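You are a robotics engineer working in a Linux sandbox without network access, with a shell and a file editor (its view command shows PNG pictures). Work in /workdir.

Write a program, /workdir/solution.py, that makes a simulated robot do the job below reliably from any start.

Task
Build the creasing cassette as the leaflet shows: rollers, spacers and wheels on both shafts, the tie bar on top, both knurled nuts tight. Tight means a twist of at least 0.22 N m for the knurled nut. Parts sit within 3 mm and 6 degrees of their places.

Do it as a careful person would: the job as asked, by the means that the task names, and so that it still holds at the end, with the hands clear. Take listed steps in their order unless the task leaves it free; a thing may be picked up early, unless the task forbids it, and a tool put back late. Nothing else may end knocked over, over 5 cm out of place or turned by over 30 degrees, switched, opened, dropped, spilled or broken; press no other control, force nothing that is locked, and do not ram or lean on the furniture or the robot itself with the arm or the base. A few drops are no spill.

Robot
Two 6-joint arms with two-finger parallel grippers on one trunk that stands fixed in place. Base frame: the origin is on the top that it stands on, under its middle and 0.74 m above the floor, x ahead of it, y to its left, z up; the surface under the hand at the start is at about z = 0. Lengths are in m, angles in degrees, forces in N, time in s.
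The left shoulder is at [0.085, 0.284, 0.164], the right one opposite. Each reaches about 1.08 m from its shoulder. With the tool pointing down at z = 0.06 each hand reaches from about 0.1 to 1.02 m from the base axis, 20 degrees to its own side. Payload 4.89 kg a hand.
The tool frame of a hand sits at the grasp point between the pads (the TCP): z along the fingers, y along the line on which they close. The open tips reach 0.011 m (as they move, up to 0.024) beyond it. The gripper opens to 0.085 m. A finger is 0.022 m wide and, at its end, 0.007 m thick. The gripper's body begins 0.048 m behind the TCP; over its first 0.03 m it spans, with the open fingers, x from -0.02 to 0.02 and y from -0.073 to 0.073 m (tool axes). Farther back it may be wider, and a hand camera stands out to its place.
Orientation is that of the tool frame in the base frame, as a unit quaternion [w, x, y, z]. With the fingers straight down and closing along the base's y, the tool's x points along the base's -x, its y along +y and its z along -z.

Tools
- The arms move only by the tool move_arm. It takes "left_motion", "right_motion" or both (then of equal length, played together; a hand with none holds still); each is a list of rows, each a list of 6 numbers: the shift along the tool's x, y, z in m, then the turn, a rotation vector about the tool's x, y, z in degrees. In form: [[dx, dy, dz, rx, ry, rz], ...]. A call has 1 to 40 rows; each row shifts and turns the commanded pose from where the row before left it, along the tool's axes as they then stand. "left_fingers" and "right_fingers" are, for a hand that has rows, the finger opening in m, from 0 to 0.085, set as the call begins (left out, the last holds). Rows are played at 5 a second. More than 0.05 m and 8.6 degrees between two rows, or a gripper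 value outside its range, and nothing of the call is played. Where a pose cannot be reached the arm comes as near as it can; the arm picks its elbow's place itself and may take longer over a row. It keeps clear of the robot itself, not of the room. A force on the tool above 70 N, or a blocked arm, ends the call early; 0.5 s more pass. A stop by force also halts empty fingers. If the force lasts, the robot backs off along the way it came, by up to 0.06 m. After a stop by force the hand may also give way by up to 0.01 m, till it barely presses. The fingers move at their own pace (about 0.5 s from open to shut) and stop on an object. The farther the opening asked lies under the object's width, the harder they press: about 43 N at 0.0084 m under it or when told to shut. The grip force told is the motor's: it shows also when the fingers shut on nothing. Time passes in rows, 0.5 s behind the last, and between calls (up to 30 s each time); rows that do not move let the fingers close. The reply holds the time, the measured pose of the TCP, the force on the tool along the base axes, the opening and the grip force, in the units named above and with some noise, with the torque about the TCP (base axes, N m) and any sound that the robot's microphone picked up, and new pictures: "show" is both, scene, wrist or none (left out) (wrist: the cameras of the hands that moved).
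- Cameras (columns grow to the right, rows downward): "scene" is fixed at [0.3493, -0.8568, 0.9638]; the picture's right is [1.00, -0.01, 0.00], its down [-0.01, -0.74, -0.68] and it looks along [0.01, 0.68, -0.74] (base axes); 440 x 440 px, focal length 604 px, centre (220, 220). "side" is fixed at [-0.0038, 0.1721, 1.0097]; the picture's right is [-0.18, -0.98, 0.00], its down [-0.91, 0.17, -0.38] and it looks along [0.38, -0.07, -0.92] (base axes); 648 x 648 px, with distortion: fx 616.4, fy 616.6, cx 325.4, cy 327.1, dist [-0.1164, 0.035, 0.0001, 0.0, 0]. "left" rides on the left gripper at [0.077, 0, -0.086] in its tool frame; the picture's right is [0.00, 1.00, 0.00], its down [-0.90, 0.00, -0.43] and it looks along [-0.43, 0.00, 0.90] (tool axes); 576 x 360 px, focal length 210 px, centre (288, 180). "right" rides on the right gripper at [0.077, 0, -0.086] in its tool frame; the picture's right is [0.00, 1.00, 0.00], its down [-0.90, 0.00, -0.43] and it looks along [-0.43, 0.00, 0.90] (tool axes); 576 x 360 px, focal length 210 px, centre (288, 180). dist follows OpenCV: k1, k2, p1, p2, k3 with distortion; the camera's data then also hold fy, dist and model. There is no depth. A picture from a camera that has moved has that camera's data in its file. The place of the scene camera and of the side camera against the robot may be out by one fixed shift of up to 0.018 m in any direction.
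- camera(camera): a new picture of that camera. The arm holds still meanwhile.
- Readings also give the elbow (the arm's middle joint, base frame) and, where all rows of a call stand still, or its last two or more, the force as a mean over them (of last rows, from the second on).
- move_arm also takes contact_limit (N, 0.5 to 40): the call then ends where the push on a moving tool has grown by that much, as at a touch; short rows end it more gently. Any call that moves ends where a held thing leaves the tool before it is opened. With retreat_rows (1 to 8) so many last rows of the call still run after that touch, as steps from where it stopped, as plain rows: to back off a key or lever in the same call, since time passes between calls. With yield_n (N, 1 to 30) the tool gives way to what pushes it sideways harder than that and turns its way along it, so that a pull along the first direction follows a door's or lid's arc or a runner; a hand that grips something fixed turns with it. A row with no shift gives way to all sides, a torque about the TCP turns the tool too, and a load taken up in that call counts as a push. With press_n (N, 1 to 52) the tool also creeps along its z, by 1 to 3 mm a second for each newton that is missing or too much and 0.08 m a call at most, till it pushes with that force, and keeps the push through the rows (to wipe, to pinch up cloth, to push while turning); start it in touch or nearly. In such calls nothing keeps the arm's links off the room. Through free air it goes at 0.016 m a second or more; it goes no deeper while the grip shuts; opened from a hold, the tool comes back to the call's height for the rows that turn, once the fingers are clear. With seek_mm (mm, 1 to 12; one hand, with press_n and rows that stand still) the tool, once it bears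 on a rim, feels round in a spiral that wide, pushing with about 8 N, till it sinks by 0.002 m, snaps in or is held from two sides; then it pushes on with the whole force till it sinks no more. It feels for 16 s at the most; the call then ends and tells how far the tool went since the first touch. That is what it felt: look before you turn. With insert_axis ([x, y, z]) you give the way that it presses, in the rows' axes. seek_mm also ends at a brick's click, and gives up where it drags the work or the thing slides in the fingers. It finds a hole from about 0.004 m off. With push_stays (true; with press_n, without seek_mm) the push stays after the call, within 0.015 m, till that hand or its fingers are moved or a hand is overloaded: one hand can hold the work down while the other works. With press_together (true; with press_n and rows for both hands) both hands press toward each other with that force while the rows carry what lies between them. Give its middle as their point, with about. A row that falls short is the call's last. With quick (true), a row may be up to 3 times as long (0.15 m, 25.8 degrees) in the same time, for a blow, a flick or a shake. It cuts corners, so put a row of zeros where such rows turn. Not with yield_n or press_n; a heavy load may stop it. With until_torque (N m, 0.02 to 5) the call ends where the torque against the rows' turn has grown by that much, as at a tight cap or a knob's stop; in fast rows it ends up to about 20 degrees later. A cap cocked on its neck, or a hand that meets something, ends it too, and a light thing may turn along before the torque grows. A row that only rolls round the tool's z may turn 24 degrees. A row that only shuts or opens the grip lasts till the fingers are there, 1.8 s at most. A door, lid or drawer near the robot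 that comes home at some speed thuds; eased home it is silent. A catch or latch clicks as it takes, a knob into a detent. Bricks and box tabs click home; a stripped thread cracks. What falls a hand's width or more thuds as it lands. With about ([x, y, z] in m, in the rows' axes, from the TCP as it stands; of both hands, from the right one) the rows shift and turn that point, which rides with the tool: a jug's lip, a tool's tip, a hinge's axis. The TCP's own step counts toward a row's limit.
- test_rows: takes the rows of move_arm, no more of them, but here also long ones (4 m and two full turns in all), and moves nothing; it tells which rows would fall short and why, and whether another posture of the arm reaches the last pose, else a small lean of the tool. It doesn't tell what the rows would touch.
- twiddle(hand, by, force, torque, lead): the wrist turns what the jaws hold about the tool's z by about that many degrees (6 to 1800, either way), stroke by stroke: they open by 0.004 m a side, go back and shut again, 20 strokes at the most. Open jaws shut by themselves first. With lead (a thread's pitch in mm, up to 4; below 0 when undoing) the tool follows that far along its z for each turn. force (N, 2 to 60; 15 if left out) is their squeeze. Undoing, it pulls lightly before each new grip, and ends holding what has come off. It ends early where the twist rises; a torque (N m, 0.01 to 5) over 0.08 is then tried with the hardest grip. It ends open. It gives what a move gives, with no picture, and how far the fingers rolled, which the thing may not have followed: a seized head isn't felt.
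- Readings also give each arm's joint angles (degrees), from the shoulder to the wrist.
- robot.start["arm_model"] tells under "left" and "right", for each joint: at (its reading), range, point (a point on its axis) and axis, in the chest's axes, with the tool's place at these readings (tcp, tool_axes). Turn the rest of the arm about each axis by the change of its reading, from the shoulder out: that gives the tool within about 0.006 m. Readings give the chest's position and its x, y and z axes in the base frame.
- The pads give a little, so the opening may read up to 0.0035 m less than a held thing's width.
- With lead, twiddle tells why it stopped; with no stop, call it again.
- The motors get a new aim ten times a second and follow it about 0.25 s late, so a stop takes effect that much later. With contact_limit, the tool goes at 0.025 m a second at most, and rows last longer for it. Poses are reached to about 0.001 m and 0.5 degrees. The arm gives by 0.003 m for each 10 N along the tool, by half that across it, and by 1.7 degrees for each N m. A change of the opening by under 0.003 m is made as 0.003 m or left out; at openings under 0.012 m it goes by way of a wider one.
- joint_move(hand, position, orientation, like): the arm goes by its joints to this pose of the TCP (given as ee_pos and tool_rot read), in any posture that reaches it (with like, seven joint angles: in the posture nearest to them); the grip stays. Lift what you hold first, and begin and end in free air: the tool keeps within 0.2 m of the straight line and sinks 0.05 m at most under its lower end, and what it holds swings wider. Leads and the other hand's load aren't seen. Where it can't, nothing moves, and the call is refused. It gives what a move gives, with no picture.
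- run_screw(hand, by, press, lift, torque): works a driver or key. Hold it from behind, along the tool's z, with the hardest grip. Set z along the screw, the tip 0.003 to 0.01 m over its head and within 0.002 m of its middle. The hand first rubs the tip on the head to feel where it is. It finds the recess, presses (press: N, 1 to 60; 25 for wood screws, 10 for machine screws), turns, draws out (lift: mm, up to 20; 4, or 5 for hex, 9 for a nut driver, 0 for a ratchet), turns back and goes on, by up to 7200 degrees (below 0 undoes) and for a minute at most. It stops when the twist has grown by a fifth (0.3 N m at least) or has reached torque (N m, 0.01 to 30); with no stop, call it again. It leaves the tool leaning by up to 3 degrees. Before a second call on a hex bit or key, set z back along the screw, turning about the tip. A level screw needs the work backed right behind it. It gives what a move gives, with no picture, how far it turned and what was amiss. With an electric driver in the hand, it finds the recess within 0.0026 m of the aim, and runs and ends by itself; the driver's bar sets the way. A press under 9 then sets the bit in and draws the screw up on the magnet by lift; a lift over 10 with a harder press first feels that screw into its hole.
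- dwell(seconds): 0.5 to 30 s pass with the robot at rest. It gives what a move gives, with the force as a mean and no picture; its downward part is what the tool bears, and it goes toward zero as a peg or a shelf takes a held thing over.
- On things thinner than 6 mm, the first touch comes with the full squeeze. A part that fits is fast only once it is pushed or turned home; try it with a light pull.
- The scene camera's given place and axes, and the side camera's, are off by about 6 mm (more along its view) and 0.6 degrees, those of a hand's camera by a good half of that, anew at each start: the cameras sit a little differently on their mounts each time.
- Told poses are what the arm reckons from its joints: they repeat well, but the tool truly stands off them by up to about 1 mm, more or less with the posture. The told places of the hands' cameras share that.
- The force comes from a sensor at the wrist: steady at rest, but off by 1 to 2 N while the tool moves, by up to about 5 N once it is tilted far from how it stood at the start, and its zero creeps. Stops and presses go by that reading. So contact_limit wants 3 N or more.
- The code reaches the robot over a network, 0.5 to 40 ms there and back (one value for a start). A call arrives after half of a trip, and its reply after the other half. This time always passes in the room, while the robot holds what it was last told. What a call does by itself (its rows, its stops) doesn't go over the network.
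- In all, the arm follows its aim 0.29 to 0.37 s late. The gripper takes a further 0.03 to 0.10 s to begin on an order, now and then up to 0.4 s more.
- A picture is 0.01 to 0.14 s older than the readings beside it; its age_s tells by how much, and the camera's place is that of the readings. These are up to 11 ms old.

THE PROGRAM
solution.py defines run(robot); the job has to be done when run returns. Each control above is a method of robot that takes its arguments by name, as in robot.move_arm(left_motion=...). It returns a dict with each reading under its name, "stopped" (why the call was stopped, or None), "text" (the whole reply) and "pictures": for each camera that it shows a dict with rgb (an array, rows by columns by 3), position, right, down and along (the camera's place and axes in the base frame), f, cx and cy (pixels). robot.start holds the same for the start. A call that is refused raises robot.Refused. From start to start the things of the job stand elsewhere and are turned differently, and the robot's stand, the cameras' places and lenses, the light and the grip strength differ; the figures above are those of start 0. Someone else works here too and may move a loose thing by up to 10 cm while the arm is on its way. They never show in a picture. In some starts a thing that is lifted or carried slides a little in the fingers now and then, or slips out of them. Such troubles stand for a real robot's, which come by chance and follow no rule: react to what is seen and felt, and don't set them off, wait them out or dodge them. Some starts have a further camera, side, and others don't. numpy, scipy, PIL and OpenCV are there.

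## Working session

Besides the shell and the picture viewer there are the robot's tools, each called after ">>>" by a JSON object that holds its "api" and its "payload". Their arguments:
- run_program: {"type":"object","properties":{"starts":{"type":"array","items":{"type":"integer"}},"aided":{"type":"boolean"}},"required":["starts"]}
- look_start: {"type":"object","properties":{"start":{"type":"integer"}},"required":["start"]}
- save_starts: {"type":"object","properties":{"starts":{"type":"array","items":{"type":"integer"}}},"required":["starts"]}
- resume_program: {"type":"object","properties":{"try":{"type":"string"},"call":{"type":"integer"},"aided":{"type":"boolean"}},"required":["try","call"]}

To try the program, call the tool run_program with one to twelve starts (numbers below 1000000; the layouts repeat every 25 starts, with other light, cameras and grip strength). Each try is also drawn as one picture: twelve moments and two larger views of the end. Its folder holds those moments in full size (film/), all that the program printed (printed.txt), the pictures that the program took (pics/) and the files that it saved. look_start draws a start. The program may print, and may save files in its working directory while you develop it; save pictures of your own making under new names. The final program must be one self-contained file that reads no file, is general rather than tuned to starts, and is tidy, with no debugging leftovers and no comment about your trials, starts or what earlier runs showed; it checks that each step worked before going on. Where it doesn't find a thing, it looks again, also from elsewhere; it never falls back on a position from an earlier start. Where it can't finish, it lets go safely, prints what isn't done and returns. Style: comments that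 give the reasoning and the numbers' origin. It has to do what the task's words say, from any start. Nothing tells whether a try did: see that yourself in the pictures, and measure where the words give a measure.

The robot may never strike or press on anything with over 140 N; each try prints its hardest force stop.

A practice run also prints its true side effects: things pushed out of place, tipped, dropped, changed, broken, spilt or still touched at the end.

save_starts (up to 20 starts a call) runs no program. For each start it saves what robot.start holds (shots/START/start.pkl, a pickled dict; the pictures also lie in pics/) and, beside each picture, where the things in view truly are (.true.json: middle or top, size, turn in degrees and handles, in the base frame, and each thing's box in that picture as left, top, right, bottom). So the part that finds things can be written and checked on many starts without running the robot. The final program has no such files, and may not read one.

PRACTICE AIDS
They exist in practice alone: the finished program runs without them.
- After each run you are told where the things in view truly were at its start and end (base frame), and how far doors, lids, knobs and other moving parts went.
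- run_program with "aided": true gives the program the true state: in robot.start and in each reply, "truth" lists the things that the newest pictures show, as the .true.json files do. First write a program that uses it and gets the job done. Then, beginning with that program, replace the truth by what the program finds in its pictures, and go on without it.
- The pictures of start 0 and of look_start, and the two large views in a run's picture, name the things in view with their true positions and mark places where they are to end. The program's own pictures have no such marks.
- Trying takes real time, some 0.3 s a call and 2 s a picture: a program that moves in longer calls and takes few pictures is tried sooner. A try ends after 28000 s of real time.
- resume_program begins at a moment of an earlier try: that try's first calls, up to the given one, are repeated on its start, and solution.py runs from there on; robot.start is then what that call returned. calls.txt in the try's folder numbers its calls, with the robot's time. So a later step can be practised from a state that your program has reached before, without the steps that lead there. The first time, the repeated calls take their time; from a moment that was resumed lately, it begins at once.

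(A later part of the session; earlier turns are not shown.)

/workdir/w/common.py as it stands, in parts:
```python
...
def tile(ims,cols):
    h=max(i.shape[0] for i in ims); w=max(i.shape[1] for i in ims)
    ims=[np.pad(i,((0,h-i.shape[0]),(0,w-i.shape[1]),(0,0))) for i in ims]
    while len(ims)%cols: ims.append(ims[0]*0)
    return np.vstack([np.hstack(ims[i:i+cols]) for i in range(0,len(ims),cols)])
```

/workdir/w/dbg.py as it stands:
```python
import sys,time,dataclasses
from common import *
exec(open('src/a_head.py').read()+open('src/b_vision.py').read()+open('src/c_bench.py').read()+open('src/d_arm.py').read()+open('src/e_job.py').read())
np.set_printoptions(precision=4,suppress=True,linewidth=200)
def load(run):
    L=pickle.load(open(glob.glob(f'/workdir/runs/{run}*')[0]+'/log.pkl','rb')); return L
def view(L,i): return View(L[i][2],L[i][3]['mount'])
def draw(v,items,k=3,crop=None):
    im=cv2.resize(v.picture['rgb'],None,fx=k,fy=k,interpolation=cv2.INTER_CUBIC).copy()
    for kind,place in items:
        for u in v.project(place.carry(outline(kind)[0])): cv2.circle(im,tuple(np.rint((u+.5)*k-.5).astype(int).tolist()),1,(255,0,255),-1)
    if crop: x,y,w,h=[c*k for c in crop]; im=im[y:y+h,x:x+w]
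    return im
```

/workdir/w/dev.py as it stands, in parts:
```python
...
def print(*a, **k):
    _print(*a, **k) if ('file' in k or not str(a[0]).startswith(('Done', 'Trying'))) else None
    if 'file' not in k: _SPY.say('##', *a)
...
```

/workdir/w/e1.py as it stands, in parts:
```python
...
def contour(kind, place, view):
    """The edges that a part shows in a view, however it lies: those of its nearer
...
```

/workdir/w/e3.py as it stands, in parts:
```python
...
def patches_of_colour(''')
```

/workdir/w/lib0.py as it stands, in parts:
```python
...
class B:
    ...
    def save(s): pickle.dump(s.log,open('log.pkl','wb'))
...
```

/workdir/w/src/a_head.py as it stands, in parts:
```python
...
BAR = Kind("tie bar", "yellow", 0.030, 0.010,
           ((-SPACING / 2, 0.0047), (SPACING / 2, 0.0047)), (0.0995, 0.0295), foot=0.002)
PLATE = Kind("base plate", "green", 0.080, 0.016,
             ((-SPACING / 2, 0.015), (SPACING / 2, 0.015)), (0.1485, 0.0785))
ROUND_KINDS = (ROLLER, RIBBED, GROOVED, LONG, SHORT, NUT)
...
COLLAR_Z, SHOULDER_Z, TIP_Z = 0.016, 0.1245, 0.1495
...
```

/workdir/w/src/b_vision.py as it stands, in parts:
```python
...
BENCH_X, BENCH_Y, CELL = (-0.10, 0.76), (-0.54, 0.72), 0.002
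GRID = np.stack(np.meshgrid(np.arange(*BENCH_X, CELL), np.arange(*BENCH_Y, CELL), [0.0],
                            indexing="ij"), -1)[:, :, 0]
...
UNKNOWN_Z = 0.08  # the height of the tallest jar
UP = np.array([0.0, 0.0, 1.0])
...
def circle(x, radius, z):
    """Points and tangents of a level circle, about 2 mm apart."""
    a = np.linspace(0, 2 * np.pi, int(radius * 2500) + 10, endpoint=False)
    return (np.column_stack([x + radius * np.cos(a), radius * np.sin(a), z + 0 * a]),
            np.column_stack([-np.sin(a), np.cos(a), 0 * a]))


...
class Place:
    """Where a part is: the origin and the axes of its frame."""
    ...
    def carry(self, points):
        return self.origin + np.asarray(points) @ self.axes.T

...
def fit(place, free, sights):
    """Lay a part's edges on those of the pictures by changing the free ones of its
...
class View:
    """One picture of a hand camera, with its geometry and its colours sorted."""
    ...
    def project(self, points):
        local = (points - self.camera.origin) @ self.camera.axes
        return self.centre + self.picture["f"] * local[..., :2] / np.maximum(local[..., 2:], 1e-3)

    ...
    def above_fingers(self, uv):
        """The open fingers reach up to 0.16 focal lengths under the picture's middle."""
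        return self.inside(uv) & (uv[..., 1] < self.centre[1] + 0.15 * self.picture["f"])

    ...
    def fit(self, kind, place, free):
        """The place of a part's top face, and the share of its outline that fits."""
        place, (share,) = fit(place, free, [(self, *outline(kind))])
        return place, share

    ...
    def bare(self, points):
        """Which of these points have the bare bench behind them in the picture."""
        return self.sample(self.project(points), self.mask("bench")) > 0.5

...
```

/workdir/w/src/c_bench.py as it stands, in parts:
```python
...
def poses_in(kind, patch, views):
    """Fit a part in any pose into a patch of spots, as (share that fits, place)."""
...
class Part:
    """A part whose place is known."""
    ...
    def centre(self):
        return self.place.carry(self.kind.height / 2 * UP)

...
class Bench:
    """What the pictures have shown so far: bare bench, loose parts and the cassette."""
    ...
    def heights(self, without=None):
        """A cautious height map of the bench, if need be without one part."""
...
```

```bash
cd /workdir; for s in 4 12 13 7; do echo == $s; grep -E "INJECT|##|add_stray|>> plan" runs/025_start$s/trace.txt | cut -c1-150 | grep -v "^## Done" | awk '/INJECT|##|add_stray/{print;last=1;next} {if(last)print; last=0}' | head -50; done
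```

```text
== 4
   >> INJECT part rubber pull roller [0.2683 0.1577]
## Trying again: injected drop
   >> add_stray 0 rubber pull roller 6 views 13s rubber pull roller [0.1289 0.1169 0.017 ] lean 17
   >> plan left rubber pull roller [0.1289 0.1169 0.017 ] lean 17 turn 165 tilt 0 level_at 17 along 0 clear 0.0208
## Trying again: the rubber pull roller or something else was in the fingers' way
   >> add_stray 1 rubber pull roller 6 views 10s rubber pull roller [0.2376 0.2084 0.009 ] lean 0
   >> plan left rubber pull roller [0.2376 0.2084 0.009 ] lean 0 turn -75 tilt 0 level_at 0 along 0 clear 0.0512
   >> INJECT free rubber pull roller [0.2666 0.155 ]
## Trying again: injected drop
   >> add_stray 2 rubber pull roller 6 views 12s False
   >> add_stray 3 rubber pull roller 8 views 18s rubber pull roller [0.4699 0.0515 0.0204] lean 9
   >> plan right rubber pull roller [0.4699 0.0515 0.0204] lean 9 turn -120 tilt 0 level_at 5 along 0 clear 0.0072
   >> INJECT plate ribbed creasing wheel [0.3646 0.0475]
## Trying again: injected drop
   >> plan left ribbed creasing wheel [0.1412 0.3057 0.008 ] lean 0 turn -60 tilt 35 level_at 35 along 0 clear 0.0140
   >> INJECT shaft grooved creasing wheel [0.3722 0.0629]
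## Trying again: injected drop
   >> add_stray 4 grooved creasing wheel 3 views 13s grooved creasing wheel [0.374  0.0614 0.0677] lean 1
   >> plan left short spacer [0.1066 0.0904 0.007 ] lean 0 turn -75 tilt 0 level_at 0 along 0 clear 0.0204
   >> INJECT plate short spacer [0.3854 0.0842]
## Trying again: injected drop
   >> add_stray 5 short spacer 3 views 2s short spacer [0.3889 0.0856 0.0831] lean 1
   >> plan None
## Stopped, as no short spacer can be found within reach. Not done: short spacer on the right shaft, grooved creasing wheel on the left shaft, ribbed 
== 12
## Trying again: stopped in row 4 (left hand): the held thing left the tool; the commanded pose is now the measured one
   >> add_stray 0 long spacer 4 views 1s False
   >> add_stray 1 long spacer 5 views 1s False
   >> add_stray 2 long spacer 10 views 1s False
   >> add_stray 3 long spacer 15 views 3s False
   >> add_stray 4 long spacer 20 views 2s False
   >> add_stray 5 long spacer 25 views 3s False
   >> plan None
   >> add_stray 6 long spacer 5 views 0s False
   >> plan None
   >> add_stray 7 long spacer 10 views 1s False
   >> plan None
   >> add_stray 8 long spacer 15 views 1s False
   >> plan None
   >> add_stray 9 long spacer 20 views 2s long spacer [0.4132 0.2017 0.0148] lean 90
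   >> plan left long spacer [0.4132 0.2017 0.0148] lean 90 turn -180 tilt 0 level_at 90 along 0 clear 0.0112
## Trying again: the long spacer isn't where it was
   >> plan left long spacer [0.4217 0.42   0.013 ] lean 0 turn 0 tilt 0 level_at 0 along 0 clear 0.0336
## Trying again: stopped in row 4 (left hand): the held thing left the tool; the commanded pose is now the measured one
   >> add_stray 10 long spacer 2 views 1s long spacer [0.4118 0.39   0.013 ] lean 0
   >> plan left long spacer [0.4118 0.39   0.013 ] lean 0 turn 150 tilt 0 level_at 0 along 0 clear 0.0300
   >> INJECT free grooved creasing wheel [ 0.3782 -0.2855]
## Trying again: injected drop
   >> add_stray 11 grooved creasing wheel 4 views 5s grooved creasing wheel [ 0.1989 -0.3124  0.008 ] lean 0
   >> plan right grooved creasing wheel [ 0.1989 -0.3124  0.008 ] lean 0 turn 45 tilt 25 level_at 25 along 0 clear 0.0912
   >> INJECT part ribbed creasing wheel [0.4516 0.0954]
## Trying again: injected drop
   >> add_stray 12 ribbed creasing wheel 4 views 3s ribbed creasing wheel [0.4517 0.1349 0.008 ] lean 0
   >> plan left ribbed creasing wheel [0.4517 0.1349 0.008 ] lean 0 turn -75 tilt 0 level_at 0 along 0 clear 0.0060
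   >> INJECT plate rubber pull roller [0.3366 0.0837]
## Trying again: injected drop
   >> add_stray 13 rubber pull roller 6 views 26s False
   >> add_stray 14 rubber pull roller 9 views 37s rubber pull roller [0.1852 0.295  0.0173] lean 7
   >> plan left rubber pull roller [0.1852 0.295  0.0173] lean 7 turn 105 tilt 25 level_at 27 along 0 clear 0.0108
## Trying again: the rubber pull roller isn't where it was
   >> add_stray 15 rubber pull roller 5 views 10s False
   >> add_stray 16 rubber pull roller 5 views 10s False
   >> add_stray 17 rubber pull roller 10 views 16s False
   >> add_stray 18 rubber pull roller 15 views 27s False
   >> add_stray 19 rubber pull roller 20 views 33s False
   >> add_stray 20 rubber pull roller 25 views 40s False
   >> plan None
   >> add_stray 21 rubber pull roller 5 views 7s False
   >> plan None
   >> add_stray 22 rubber pull roller 10 views 18s False
   >> plan None
   >> add_stray 23 rubber pull roller 15 views 25s False
   >> plan None
   >> add_stray 24 rubber pull roller 20 views 40s False
   >> plan None
== 13
   >> INJECT part rubber pull roller [0.3246 0.2347]
## Trying again: injected drop
   >> add_stray 0 rubber pull roller 6 views 13s rubber pull roller [0.3136 0.2295 0.021 ] lean 30
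   >> plan left rubber pull roller [0.3136 0.2295 0.021 ] lean 30 turn -15 tilt 0 level_at 29 along 0 clear 0.0296
   >> INJECT shaft ribbed creasing wheel [0.3755 0.1196]
## Trying again: injected drop
   >> add_stray 1 ribbed creasing wheel 6 views 3s ribbed creasing wheel [0.3751 0.1178 0.068 ] lean 1
   >> plan right grooved creasing wheel [ 0.2671 -0.0755  0.008 ] lean 0 turn 60 tilt 0 level_at 0 along 0 clear 0.0523
   >> INJECT plate short spacer [0.3398 0.0886]
## Trying again: injected drop
   >> add_stray 2 short spacer 3 views 1s short spacer [0.3385 0.0881 0.0212] lean 1
   >> plan None
## Stopped, as no short spacer can be found within reach. Not done: short spacer on the right shaft, grooved creasing wheel on the left shaft, ribbed 
== 7
   >> INJECT part rubber pull roller [ 0.4896 -0.1719]
## Trying again: injected drop
   >> add_stray 0 rubber pull roller 3 views 6s rubber pull roller [ 0.4818 -0.1731  0.0209] lean 26
   >> plan right rubber pull roller [ 0.4818 -0.1731  0.0209] lean 26 turn 165 tilt 0 level_at 26 along 0 clear 0.0336
## Trying again: the long spacer isn't where it was
   >> add_stray 1 long spacer 2 views 1s long spacer [0.4994 0.4346 0.013 ] lean 0
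   >> plan left long spacer [0.4652 0.2168 0.013 ] lean 0 turn -15 tilt 0 level_at 0 along 0 clear 0.0280
   >> INJECT shaft long spacer [0.3757 0.1192]
## Trying again: injected drop
   >> add_stray 2 long spacer 6 views 2s long spacer [0.5005 0.4524 0.0111] lean 67
   >> plan left long spacer [0.5005 0.4524 0.0111] lean 67 turn -180 tilt -15 level_at 51 along 0 clear 0.0104
## Trying again: stopped in row 13 (left hand): the held thing left the tool; the commanded pose is now the measured one
   >> add_stray 3 long spacer 3 views 1s long spacer [0.3746 0.1172 0.0475] lean 3
   >> plan left long spacer [0.4999 0.4343 0.013 ] lean 0 turn 60 tilt 0 level_at 0 along 0 clear 0.0244
## Trying again: the long spacer isn't where it was
   >> add_stray 4 long spacer 2 views 1s False
   >> add_stray 5 long spacer 2 views 1s False
   >> add_stray 6 long spacer 7 views 1s False
   >> add_stray 7 long spacer 12 views 2s False
   >> add_stray 8 long spacer 17 views 2s False
   >> add_stray 9 long spacer 22 views 2s False
   >> plan None
   >> add_stray 10 long spacer 5 views 0s False
   >> plan None
   >> add_stray 11 long spacer 10 views 2s False
   >> plan None
   >> add_stray 12 long spacer 15 views 1s False
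   >> plan None
   >> add_stray 13 long spacer 20 views 2s False
   >> plan None
## Stopped, as no long spacer can be found within reach. Not done: long spacer on the right shaft, ribbed creasing wheel on the left shaft, grooved cr
```

```bash
cd /workdir; for s in 3 11; do echo == $s; grep -E "tighten" runs/025_start$s/trace.txt | grep -E "\[5, 0.5\]" | cut -c1-220; done
```

```text
== 3
624 tighten [5, 0.5] t 1445.7 [0.3748, 0.118, 0.163] F [-1.4, 0.1, 0.0] T 0.4 gap 0.0288 33.7  
628 tighten [5, 0.5] t 1453.5 [0.3747, 0.1184, 0.1622] F [2.1, 0.3, -0.3] T 0.38 gap 0.0288 33.8  
632 tighten [5, 0.5] t 1459.4 [0.3752, 0.1184, 0.1631] F [-0.4, 0.8, 0.2] T -0.16 gap 0.0283 33.3 stopped in row 3 (right hand): the torque grew by the amount asked 
638 tighten [5, 0.5] t 1469.4 [0.3745, 0.0633, 0.1629] F [-1.5, 0.4, -0.2] T -0.16 gap 0.0288 34.2 stopped in row 3 (right hand): the torque grew by the amount asked 
642 tighten [5, 0.5] t 1475.7 [0.3749, 0.0621, 0.1627] F [3.0, -0.6, -0.5] T 0.35 gap 0.0288 33.5  
646 tighten [5, 0.5] t 1483.4 [0.3753, 0.0624, 0.1629] F [6.6, -0.2, -0.3] T 0.37 gap 0.0288 34.4  
== 11
595 tighten [5, 0.5] t 1434.3 [0.3757, 0.117, 0.1628] F [-1.6, -0.4, -1.0] T -0.18 gap 0.0284 38.8 stopped in row 5 (right hand): the torque grew by the amount asked 
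599 tighten [5, 0.5] t 1440.2 [0.376, 0.1174, 0.1629] F [-0.3, -1.0, -1.1] T -0.06 gap 0.0284 38.7 stopped in row 3 (right hand): the torque grew by the amount asked 
603 tighten [5, 0.5] t 1445.2 [0.376, 0.1175, 0.1629] F [0.1, -0.9, -1.1] T -0.07 gap 0.0284 38.4 stopped in row 3 (right hand): the torque grew by the amount asked 
609 tighten [5, 0.5] t 1455.2 [0.3759, 0.0616, 0.163] F [0.4, -1.7, -1.4] T -0.05 gap 0.0284 39.2 stopped in row 3 (right hand): the torque grew by the amount asked 
613 tighten [5, 0.5] t 1460.9 [0.3759, 0.0619, 0.1629] F [-0.2, -1.3, -1.1] T -0.06 gap 0.0284 38.7 stopped in row 4 (right hand): the torque grew by the amount asked 
617 tighten [5, 0.5] t 1466.3 [0.376, 0.0619, 0.163] F [-0.3, -1.3, -1.6] T -0.05 gap 0.0284 38.5 stopped in row 4 (right hand): the torque grew by the amount asked 
```

```bash
cd /workdir; cat > w/t9.py <<'E'
from dbg import *
KINDS={k.name:k for k in (*ROUND_KINDS,BAR,PLATE)}
_L={}
def case(run,n):
    if run not in _L: _L[run]=load(run),pickle.load(open(f'/workdir/runs/{run}/strays.pkl','rb'))
    L,S=_L[run]; r=S[n]
    b=Bench(); b.bare=np.unpackbits(r['bare'])[:b.bare.size].reshape(b.bare.shape).astype(bool)
    mk=lambda ps:[Part(KINDS[k],Place(o,a),e) for k,o,a,e in ps]
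    b.parts=mk(r['parts']); b.built=mk(r['built'])
    return b,KINDS[r['kind']],[view(L,i) for i in r['views']],r['views'],L
def tr(L,idx,name):
    out={}
    for i in idx:
        T=L[i][3]['truth']
        if not T: continue
        th=T['things'] if isinstance(T,dict) and 'things' in T else T
        if isinstance(th,dict): th=sum([v if isinstance(v,list) else v.get('things',[]) for v in th.values()],[])
        for x in th:
            if name in x['name']: out[tuple(np.round(x['centre'],3))]=x
    return out
if __name__=='__main__':
    for run,n in (('025_start7',2),('025_start7',3),('025_start7',4),('025_start7',9),('025_start12',0),('025_start12',5),('025_start12',9),('025_start3',1),('025_start11',2),('025_start11',3)):
        b,k,vs,idx,L=case(run,n)
        print(run,n,k.name,idx,[ (tuple(map(float,c))) for c in tr(L,idx,k.name)])
    print(list(tr(L,idx,k.name).values())[0])
E
cd w; python3 t9.py
```

```text
025_start7 2 long spacer [33, 34, 35, 36, 37, 38] [(0.5, 0.435, 0.013), (0.375, 0.118, 0.047)]
025_start7 3 long spacer [40, 41, 42] [(0.35, 0.289, 0.015), (0.375, 0.118, 0.047)]
025_start7 4 long spacer [44, 45] [(0.35, 0.289, 0.015), (0.375, 0.118, 0.047)]
025_start7 9 long spacer [44, 45, 46, 47, 48, 49, 50, 51, 52, 53, 54, 55, 56, 57, 58, 59, 60, 61, 62, 63, 64, 65] [(0.35, 0.289, 0.015), (0.375, 0.118, 0.047)]
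025_start12 0 long spacer [28, 29, 30, 31] [(0.375, 0.118, 0.047), (0.414, 0.202, 0.015)]
025_start12 5 long spacer [28, 29, 30, 31, 32, 33, 34, 35, 36, 37, 38, 39, 40, 41, 42, 43, 44, 45, 46, 47, 48, 49, 50, 51, 52] [(0.375, 0.118, 0.047), (0.414, 0.202, 0.015)]
025_start12 9 long spacer [53, 54, 55, 56, 57, 58, 59, 60, 61, 62, 63, 64, 65, 66, 67, 68, 69, 70, 71, 72] [(0.375, 0.118, 0.047), (0.414, 0.202, 0.015)]
025_start3 1 long spacer [28, 29, 30, 31] [(0.377, 0.204, 0.015), (0.457, 0.096, 0.013)]
025_start11 2 long spacer [40, 41, 42, 43, 44, 45] [(0.359, 0.359, 0.015), (0.375, 0.118, 0.047)]
025_start11 3 long spacer [40, 41, 42, 43, 44, 45, 46] [(0.359, 0.359, 0.015), (0.375, 0.118, 0.047)]
{'name': 'long spacer', 'centre': [0.359, 0.359, 0.015], 'size': [0.03, 0.03, 0.026], 'yaw': -23.0, 'tilt': 90, 'foot_top_z': [-0.004, 0.034]}
```

```bash
cd /workdir/w; cat > t10.py <<'E'
from t9 import *
ims=[]
for run,n,c in (('025_start7',3,(0.35,0.289,0.015)),('025_start7',4,(0.35,0.289,0.015)),('025_start12',0,(0.414,0.202,0.015)),('025_start3',1,(0.377,0.204,0.015)),('025_start11',2,(0.359,0.359,0.015))):
    b,k,vs,idx,L=case(run,n)
    c=np.array(c)
    for v,i in zip(vs,idx):
        u=v.project(c)
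        if not v.above_fingers(u): print(run,i,'not in view',u); continue
        x,y=int(u[0])-30,int(u[1])-30
        im=np.pad(v.picture['rgb'],((40,40),(40,40),(0,0)))[y+40:y+100,x+40:x+100]
        im=cv2.resize(im,None,fx=3,fy=3,interpolation=cv2.INTER_CUBIC).copy(); cv2.putText(im,f'{run[4:]} {i}',(2,12),0,.45,(0,0,0)); ims.append(im)
    tops, height = b.tops(), b.heights()
    cell=tuple(np.rint((c[:2]-GRID[0,0,:2])/CELL).astype(int))
    print(run,n,'height',height[cell],'tops',tops[cell],'bare',b.bare[cell])
    known = (tops > 0) | (height < UNKNOWN_Z)
    reach = int(max([k.width, *k.box]) / CELL)
    ceiling = ndimage.maximum_filter(height * known, reach) + k.width / 2 + 0.004
    spots = np.vstack([(GRID + z * UP)[::2, ::2][(known & (tops + 0.003 < z) & (z < ceiling))[::2, ::2]] for z in np.arange(0.005, TIP_Z + 0.02, 2 * CELL)])
    for p in patches_of_colour(k,vs,spots):
        ps=sorted(poses_in(k,p,vs),key=lambda x:-x[0])
        print('  patch',len(p),p.mean(0),[(round(s,2),Part(k,pl).centre.round(3),round(pl.axes[2,2],2)) for s,pl in ps[:2]])
save('v',tile(ims,7))
E
python3 t10.py
```

```text
025_start7 3 height 0.0 tops 0.0 bare True
  patch 216 [0.3538 0.2884 0.0128] [(np.float64(0.33), array([0.355, 0.288, 0.005]), np.float64(0.05)), (np.float64(0.32), array([0.356, 0.288, 0.007]), np.float64(0.52))]
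  patch 528 [0.3769 0.1218 0.0525] [(np.float64(0.69), array([0.375, 0.117, 0.047]), np.float64(1.0)), (np.float64(0.69), array([0.375, 0.117, 0.047]), np.float64(1.0))]
025_start7 45 not in view [297.6539 -10.1303]
025_start7 4 height 0.0 tops 0.0 bare True
  patch 21 [0.3625 0.2897 0.0101] [(np.float64(0.36), array([0.365, 0.289, 0.017]), np.float64(0.09)), (np.float64(0.28), array([0.359, 0.287, 0.004]), np.float64(0.03))]
  patch 50 [0.389  0.1346 0.0544] []
025_start12 0 height 0.0 tops 0.0 bare True
  patch 285 [0.3836 0.124  0.0666] [(np.float64(0.4), array([0.384, 0.115, 0.066]), np.float64(0.8)), (np.float64(0.38), array([0.375, 0.135, 0.046]), np.float64(0.78))]
  patch 262 [0.4148 0.2029 0.011 ] [(np.float64(0.44), array([0.418, 0.203, 0.006]), np.float64(0.93)), (np.float64(0.37), array([0.417, 0.202, 0.008]), np.float64(0.93))]
  patch 11 [0.6953 0.5967 0.0072] [(np.float64(0.15), array([0.693, 0.583, 0.014]), np.float64(0.3)), (np.float64(0.13), array([0.686, 0.585, 0.021]), np.float64(-0.79))]
025_start3 1 height 0.0 tops 0.0 bare True
  patch 287 [0.378  0.2029 0.011 ] [(np.float64(0.39), array([0.377, 0.203, 0.013]), np.float64(0.97)), (np.float64(0.39), array([0.38 , 0.205, 0.013]), np.float64(0.89))]
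  patch 181 [0.4584 0.0998 0.0282] [(np.float64(0.44), array([0.462, 0.102, 0.026]), np.float64(0.55)), (np.float64(0.43), array([0.456, 0.103, 0.025]), np.float64(0.8))]
  patch 56 [0.6883 0.5845 0.01  ] [(np.float64(0.12), array([0.668, 0.568, 0.011]), np.float64(0.65))]
025_start11 2 height 0.0 tops 0.0 bare True
  patch 304 [0.3604 0.3603 0.0111] [(np.float64(0.53), array([0.361, 0.358, 0.018]), np.float64(0.05)), (np.float64(0.53), array([0.361, 0.359, 0.015]), np.float64(0.04))]
  patch 91 [0.3695 0.1334 0.0618] [(np.float64(0.52), array([0.371, 0.119, 0.063]), np.float64(0.92)), (np.float64(0.4), array([0.361, 0.121, 0.042]), np.float64(0.88))]
  patch 57 [0.6514 0.6378 0.0114] [(np.float64(0.31), array([0.637, 0.625, 0.023]), np.float64(-0.61)), (np.float64(0.31), array([0.637, 0.624, 0.024]), np.float64(-0.62))]
```

View /workdir/w/v.png

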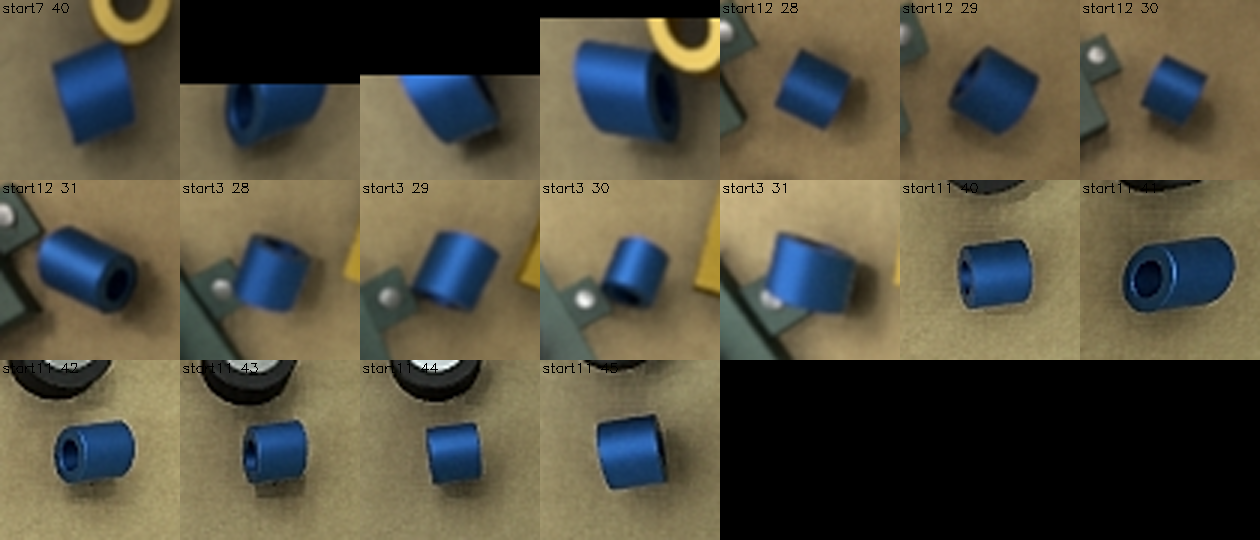

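```bash
cd /workdir/w; cat > t10.py <<'E'
from t9 import *
ims=[]
for run,n,c in (('025_start12',0,(0.414,0.202,0.015)),('025_start3',1,(0.377,0.204,0.015)),('025_start11',2,(0.359,0.359,0.015))):
    b,k,vs,idx,L=case(run,n)
    c=np.array(c)
    best=[]
    for yaw in range(0,180,5):
        axes=Rotation.from_euler("ZYX",(yaw,90,0),degrees=True).as_matrix()
        pl=Place(c-k.height/2*axes[:,2],axes)
        for _ in range(2): pl,sh=fit(pl,range(5),[(v,*contour(k,pl,v)) for v in vs])
        best.append((np.mean(sh),yaw,pl,sh))
    best.sort(key=lambda x:-x[0])
    print(run,[(round(float(s),2),y) for s,y,_,_ in best[:8]],Part(k,best[0][2]).centre,np.round(best[0][3],2), tr(L,idx,k.name)[tuple(c)])
    pl=best[0][2]
    for v,i in zip(vs,idx):
        u=v.project(c)
        x,y=int(u[0])-25,int(u[1])-25
        K=5
        im=cv2.resize(v.picture['rgb'][y:y+50,x:x+50],None,fx=K,fy=K,interpolation=cv2.INTER_CUBIC).copy()
        for q in v.project(pl.carry(contour(k,pl,v)[0])): cv2.circle(im,tuple(np.rint((q-(x,y)+.5)*K-.5).astype(int).tolist()),1,(255,0,255),-1)
        ims.append(im)
save('v',tile(ims,5))
E
python3 t10.py
```

```text
025_start12 [(0.8, 15), (0.78, 35), (0.78, 25), (0.78, 30), (0.78, 55), (0.77, 45), (0.77, 20), (0.77, 50)] [0.4133 0.2018 0.0148] [0.94 0.66 0.85 0.73] {'name': 'long spacer', 'centre': [0.414, 0.202, 0.015], 'size': [0.03, 0.03, 0.026], 'yaw': 126.0, 'tilt': 90, 'foot_top_z': [0.0, 0.03]}
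025_start3 [(0.63, 130), (0.63, 110), (0.62, 125), (0.61, 120), (0.61, 115), (0.59, 140), (0.59, 150), (0.58, 135)] [0.3769 0.2038 0.0143] [0.7  0.6  0.59 0.63] {'name': 'long spacer', 'centre': [0.377, 0.204, 0.015], 'size': [0.03, 0.03, 0.026], 'yaw': -142.0, 'tilt': 90, 'foot_top_z': [-0.005, 0.035]}
025_start11 [(0.85, 45), (0.85, 60), (0.85, 50), (0.84, 80), (0.84, 55), (0.84, 75), (0.84, 70), (0.84, 65)] [0.3596 0.3593 0.0154] [0.76 0.88 0.87 0.73 0.96 0.9 ] {'name': 'long spacer', 'centre': [0.359, 0.359, 0.015], 'size': [0.03, 0.03, 0.026], 'yaw': -23.0, 'tilt': 90, 'foot_top_z': [-0.004, 0.034]}
```

View /workdir/w/v.png

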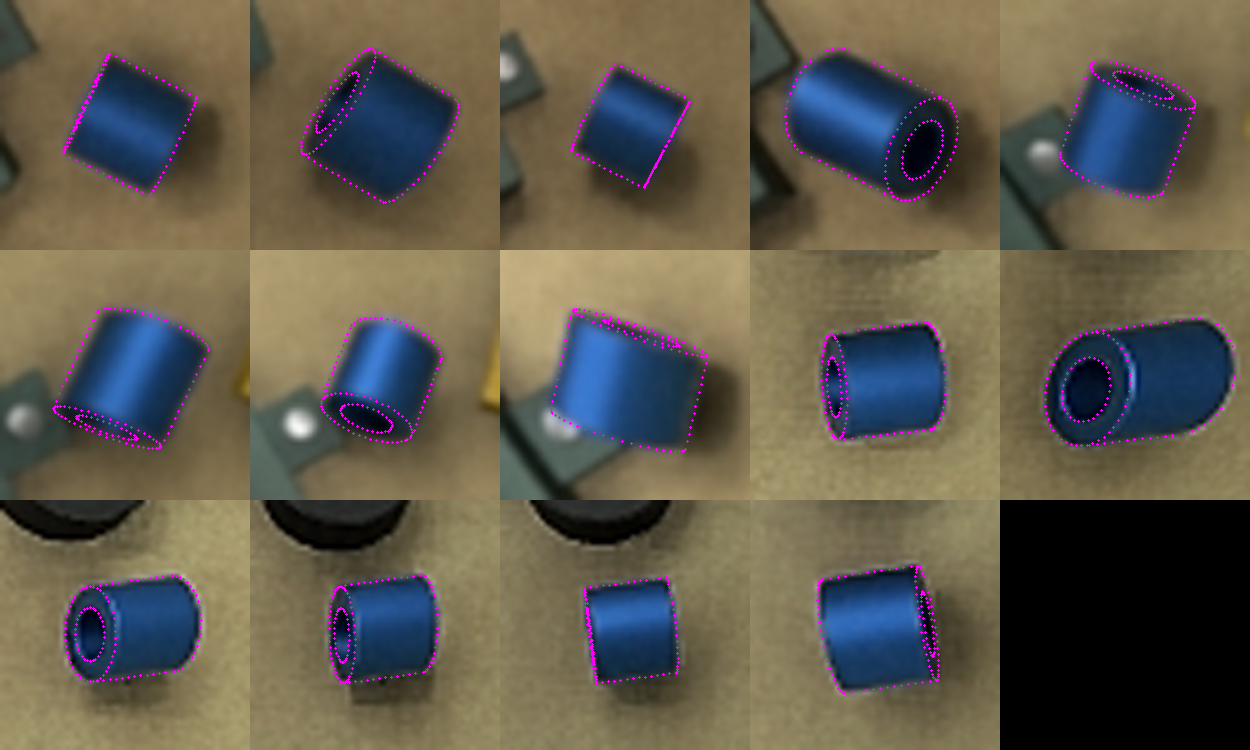

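```bash
cd /workdir/w; cat > t11.py <<'E'
from t9 import *
import sys
def spots_of(b,k):
    tops, height = b.tops(), b.heights()
    known = (tops > 0) | (height < UNKNOWN_Z)
    reach = int(max([k.width, *k.box]) / CELL)
    ceiling = ndimage.maximum_filter(height * known, reach) + k.width / 2 + 0.004
    return np.vstack([(GRID + z * UP)[::2, ::2][(known & (tops + 0.003 < z) & (z < ceiling))[::2, ::2]] for z in np.arange(0.005, TIP_Z + 0.02, 2 * CELL)])
View.has_colours=lambda *a:True
for run,n in (('025_start7',2),('025_start7',3),('025_start7',4),('025_start12',0),('025_start3',1),('025_start11',2)):
    b,k,vs,idx,L=case(run,n)
    print(run,n,[tuple(map(float,c)) for c in tr(L,idx,k.name)])
    for p in patches_of_colour(k,vs,spots_of(b,k)):
        ps=sorted(poses_in(k,p,vs),key=lambda x:-x[0])
        print('  patch',len(p),p.mean(0),[(round(float(s),2),Part(k,pl).centre.round(3),round(float(pl.axes[2,2]),2)) for s,pl in ps[:3]])
E
python3 t11.py
```

```text
025_start7 2 [(0.5, 0.435, 0.013), (0.375, 0.118, 0.047)]
  patch 712 [0.3766 0.1143 0.0557] [(0.48, array([0.375, 0.117, 0.041]), -0.07), (0.44, array([0.375, 0.118, 0.041]), 0.0), (0.44, array([0.375, 0.116, 0.035]), 0.16)]
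  patch 480 [0.5015 0.429  0.0245] [(0.59, array([0.501, 0.452, 0.011]), 0.4), (0.57, array([0.5  , 0.453, 0.01 ]), 0.4), (0.56, array([0.5  , 0.453, 0.011]), 0.4)]
025_start7 3 [(0.35, 0.289, 0.015), (0.375, 0.118, 0.047)]
  patch 216 [0.3538 0.2884 0.0128] [(0.47, array([0.355, 0.289, 0.01 ]), -0.02), (0.46, array([0.355, 0.289, 0.011]), -0.02), (0.45, array([0.355, 0.289, 0.011]), -0.02)]
  patch 528 [0.3769 0.1218 0.0525] [(0.69, array([0.375, 0.117, 0.047]), 1.0), (0.69, array([0.375, 0.117, 0.047]), 1.0), (0.65, array([0.375, 0.117, 0.047]), 1.0)]
025_start7 4 [(0.35, 0.289, 0.015), (0.375, 0.118, 0.047)]
  patch 21 [0.3625 0.2897 0.0101] [(0.36, array([0.365, 0.289, 0.017]), 0.09), (0.35, array([0.36 , 0.29 , 0.006]), 0.59), (0.34, array([0.36 , 0.293, 0.008]), 0.39)]
  patch 50 [0.389  0.1346 0.0544] [(0.33, array([0.389, 0.137, 0.052]), -0.03), (0.31, array([0.389, 0.143, 0.055]), -0.03), (0.31, array([0.384, 0.136, 0.05 ]), -0.5)]
025_start12 0 [(0.375, 0.118, 0.047), (0.414, 0.202, 0.015)]
  patch 285 [0.3836 0.124  0.0666] [(0.4, array([0.375, 0.116, 0.066]), -0.04), (0.4, array([0.384, 0.115, 0.066]), 0.8), (0.4, array([0.375, 0.116, 0.069]), -0.06)]
  patch 262 [0.4148 0.2029 0.011 ] [(0.84, array([0.413, 0.202, 0.015]), -0.02), (0.83, array([0.413, 0.202, 0.015]), -0.01), (0.82, array([0.414, 0.202, 0.014]), 0.03)]
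  patch 11 [0.6953 0.5967 0.0072] [(0.28, array([0.69 , 0.6  , 0.008]), -0.02), (0.26, array([ 0.699,  0.609, -0.002]), -0.02), (0.18, array([0.674, 0.587, 0.019]), 0.15)]
025_start3 1 [(0.377, 0.204, 0.015), (0.457, 0.096, 0.013)]
  patch 287 [0.378  0.2029 0.011 ] [(0.64, array([0.377, 0.204, 0.014]), -0.02), (0.62, array([0.377, 0.204, 0.014]), -0.02), (0.61, array([0.376, 0.204, 0.019]), -0.06)]
  patch 181 [0.4584 0.0998 0.0282] [(0.44, array([0.462, 0.102, 0.026]), 0.55), (0.43, array([0.456, 0.103, 0.025]), 0.8), (0.42, array([0.45 , 0.098, 0.032]), 0.28)]
  patch 56 [0.6883 0.5845 0.01  ] [(0.43, array([0.648, 0.559, 0.043]), -0.01), (0.33, array([ 0.698,  0.6  , -0.002]), 0.01), (0.33, array([ 0.699,  0.601, -0.002]), 0.01)]
025_start11 2 [(0.359, 0.359, 0.015), (0.375, 0.118, 0.047)]
  patch 304 [0.3604 0.3603 0.0111] [(0.88, array([0.36 , 0.359, 0.015]), -0.02), (0.87, array([0.36 , 0.359, 0.015]), -0.02), (0.87, array([0.36 , 0.359, 0.015]), -0.02)]
  patch 91 [0.3695 0.1334 0.0618] [(0.57, array([0.372, 0.127, 0.068]), 0.38), (0.52, array([0.371, 0.119, 0.063]), 0.92), (0.47, array([0.366, 0.121, 0.065]), 0.77)]
  patch 57 [0.6514 0.6378 0.0114] [(0.35, array([0.627, 0.616, 0.025]), -0.09), (0.31, array([0.637, 0.625, 0.023]), -0.61), (0.31, array([0.637, 0.624, 0.024]), -0.62)]
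```

```bash
cd /workdir; grep -n -B9 -A4 "held thing left" runs/025_start12/trace.txt | cut -c1-230 | grep -v "^.*##" | head -50; grep -n -A14 "lean 90" runs/025_start12/trace.txt | cut -c1-200 | head -24; grep -c "held thing left" runs/01[5-7]_*/trace.txt
```

```text
118-105 PIC 26 left add/sits/view
120-   >> plan left long spacer [0.4514 0.2287 0.013 ] lean 0 turn -30 tilt 0 level_at 0 along 0 clear 0.0240
121-107 _take/take/travel/move [18, 0.046] t 222.3 [0.4509, 0.2287, 0.0918] F [0.0, -0.6, 0.7] T 0.02 gap 0.046 0.0  
122-108 PIC 27 left add/_take/take/view
123-109 add/_take/take/move [2] t 224.0 [0.4516, 0.2291, 0.0666] F [-0.8, -0.3, -0.3] T 0.01 gap 0.046 0.0  
124-110 add/_take/take/move [2, 8.0] t 226.2 [0.4519, 0.2283, 0.0314] F [-0.7, -0.5, -0.6] T 0.02 gap 0.046 0.1  
125-111 add/_take/take/set_fingers [3, 0.02] t 227.6 [0.4519, 0.2283, 0.0314] F [-0.9, -0.2, -0.2] T 0.01 gap 0.0299 26.3  
126-   >> take seat [0.0005 0.     0.0314]
127:113 add/_take/travel/move [13] t 228.9 [0.4522, 0.2285, 0.1711] F [-0.5, -0.5, -0.6] T -0.03 gap 0.02 0.0 stopped in row 4 (left hand): the held thing left the tool 
129-114 recover/rise/move [3] t 230.1 [0.4523, 0.2286, 0.2202] F [-0.9, -0.6, -0.4] T -0.01 gap 0.02 0.1  
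130-116 search/views_from/travel/move [10, 0.085] t 233.6 [0.4347, 0.2372, 0.2194] F [0.0, 0.0, 0.4] T -0.01 gap 0.0851 0.0  
131-117 PIC 28 left add/search/views_from/view
132-119 search/views_from/travel/move [10, 0.085] t 236.2 [0.4401, 0.0675, 0.2201] F [-0.8, 0.1, -0.1] T 0.0 gap 0.0851 0.1  
--
270-285 recover/rise/move [4] t 487.0 [0.4103, 0.4254, 0.2198] F [-1.1, -0.5, -0.2] T -0.01 gap 0.0469 0.0  
271-   >> plan left long spacer [0.4217 0.42   0.013 ] lean 0 turn 0 tilt 0 level_at 0 along 0 clear 0.0336
272-287 _take/take/travel/move [12, 0.046] t 491.0 [0.4213, 0.4202, 0.0922] F [-0.7, -0.1, 0.1] T 0.0 gap 0.0464 0.0  
273-288 PIC 75 left add/_take/take/view
274-289 add/_take/take/move [2] t 492.7 [0.4208, 0.4202, 0.0664] F [-1.5, -0.5, -0.6] T 0.01 gap 0.0464 0.1  
275-290 add/_take/take/move [2, 8.0] t 494.9 [0.4214, 0.4193, 0.0311] F [-0.7, -0.2, -0.1] T -0.01 gap 0.0464 0.1  
276-291 add/_take/take/set_fingers [3, 0.02] t 496.3 [0.4214, 0.4193, 0.0311] F [-0.5, -0.3, 0.0] T 0.0 gap 0.0297 27.3  
277-   >> take seat [0.0002 0.     0.0311]
278:292 add/travel/move [19] t 497.6 [0.4219, 0.4193, 0.1712] F [-0.6, -0.8, -1.0] T -0.01 gap 0.0196 0.0 stopped in row 4 (left hand): the held thing left the tool 
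280-293 recover/rise/move [3] t 498.8 [0.4219, 0.4194, 0.2201] F [-0.7, -0.4, -0.9] T -0.01 gap 0.0196 0.0  
281-295 search/views_from/travel/move [10, 0.085] t 502.3 [0.402, 0.4188, 0.2199] F [0.0, -0.8, -0.2] T 0.0 gap 0.0851 0.1  
282-296 PIC 76 left add/search/views_from/view
283-298 search/views_from/travel/move [10, 0.085] t 504.9 [0.4809, 0.269, 0.2208] F [-0.2, 0.0, -0.7] T 0.01 gap 0.0851 0.0  
254:   >> add_stray 9 long spacer 20 views 2s long spacer [0.4132 0.2017 0.0148] lean 90
255:   >> plan left long spacer [0.4132 0.2017 0.0148] lean 90 turn -180 tilt 0 level_at 90 along 0 clear 0.0112
256-272 _take/take/travel/move [18, 0.046] t 461.7 [0.4129, 0.2018, 0.0932] F [-1.0, -0.9, 0.1] T 0.0 gap 0.046 0.2  
257-273 PIC 73 left add/_take/take/view
258-274 add/_take/take/move [2] t 463.4 [0.4134, 0.2014, 0.0667] F [-0.4, -0.4, -0.3] T 0.0 gap 0.046 0.0  
259-275 add/_take/take/move [2, 8.0] t 465.6 [0.413, 0.2017, 0.0329] F [0.3, -0.4, -0.5] T 0.02 gap 0.046 0.1  
260-276 add/_take/take/set_fingers [3, 0.02] t 467.0 [0.413, 0.2017, 0.033] F [-0.2, -0.5, 0.0] T 0.0 gap 0.0299 26.0  
261-   >> take seat [-0.0128 -0.      0.0189]
262-278 add/set_down/travel/move [34] t 474.7 [0.4185, 0.4264, 0.0653] F [-0.5, -0.9, -1.0] T -0.05 gap 0.0297 25.1  
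263-279 add/set_down [2, 8.0] t 477.1 [0.419, 0.4266, 0.0282] F [-0.6, -1.6, -2.0] T -0.13 gap 0.0297 25.2 stopped in row 2 (left hand): the force on the tool changed by as much as was asked 
264-280 add/set_down/let_go/set_fingers [3, 0.046] t 478.6 [0.419, 0.4266, 0.0283] F [-0.7, -1.5, -1.9] T -0.11 gap 0.0464 0.0  
265-281 add/set_down/rise/move [6] t 480.4 [0.4195, 0.426, 0.2203] F [-0.7, -0.9, -1.1] T -0.07 gap 0.0469 0.2  
266-   >> plan left long spacer [0.4101 0.4261 0.013 ] lean 0 turn 0 tilt 0 level_at 0 along 0 clear 0.0448
267-283 _take/take/travel/move [18, 0.046] t 485.1 [0.41, 0.4253, 0.0915] F [-0.7, -0.6, -0.4] T 0.0 gap 0.0464 0.0  
268-284 PIC 74 left add/_take/take/view
269-## Trying again: the long spacer isn't where it was
runs/015_start1/trace.txt:0
runs/015_start10/trace.txt:0
runs/015_start17/trace.txt:0
runs/015_start8/trace.txt:0
runs/017_start11/trace.txt:0
runs/017_start14/trace.txt:0
runs/017_start15/trace.txt:0
runs/017_start19/trace.txt:2
runs/017_start2/trace.txt:2
runs/017_start21/trace.txt:0
runs/017_start3/trace.txt:0
runs/017_start4/trace.txt:0
runs/017_start5/trace.txt:0
runs/017_start6/trace.txt:2
runs/017_start8/trace.txt:0
runs/017_start9/trace.txt:0
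```

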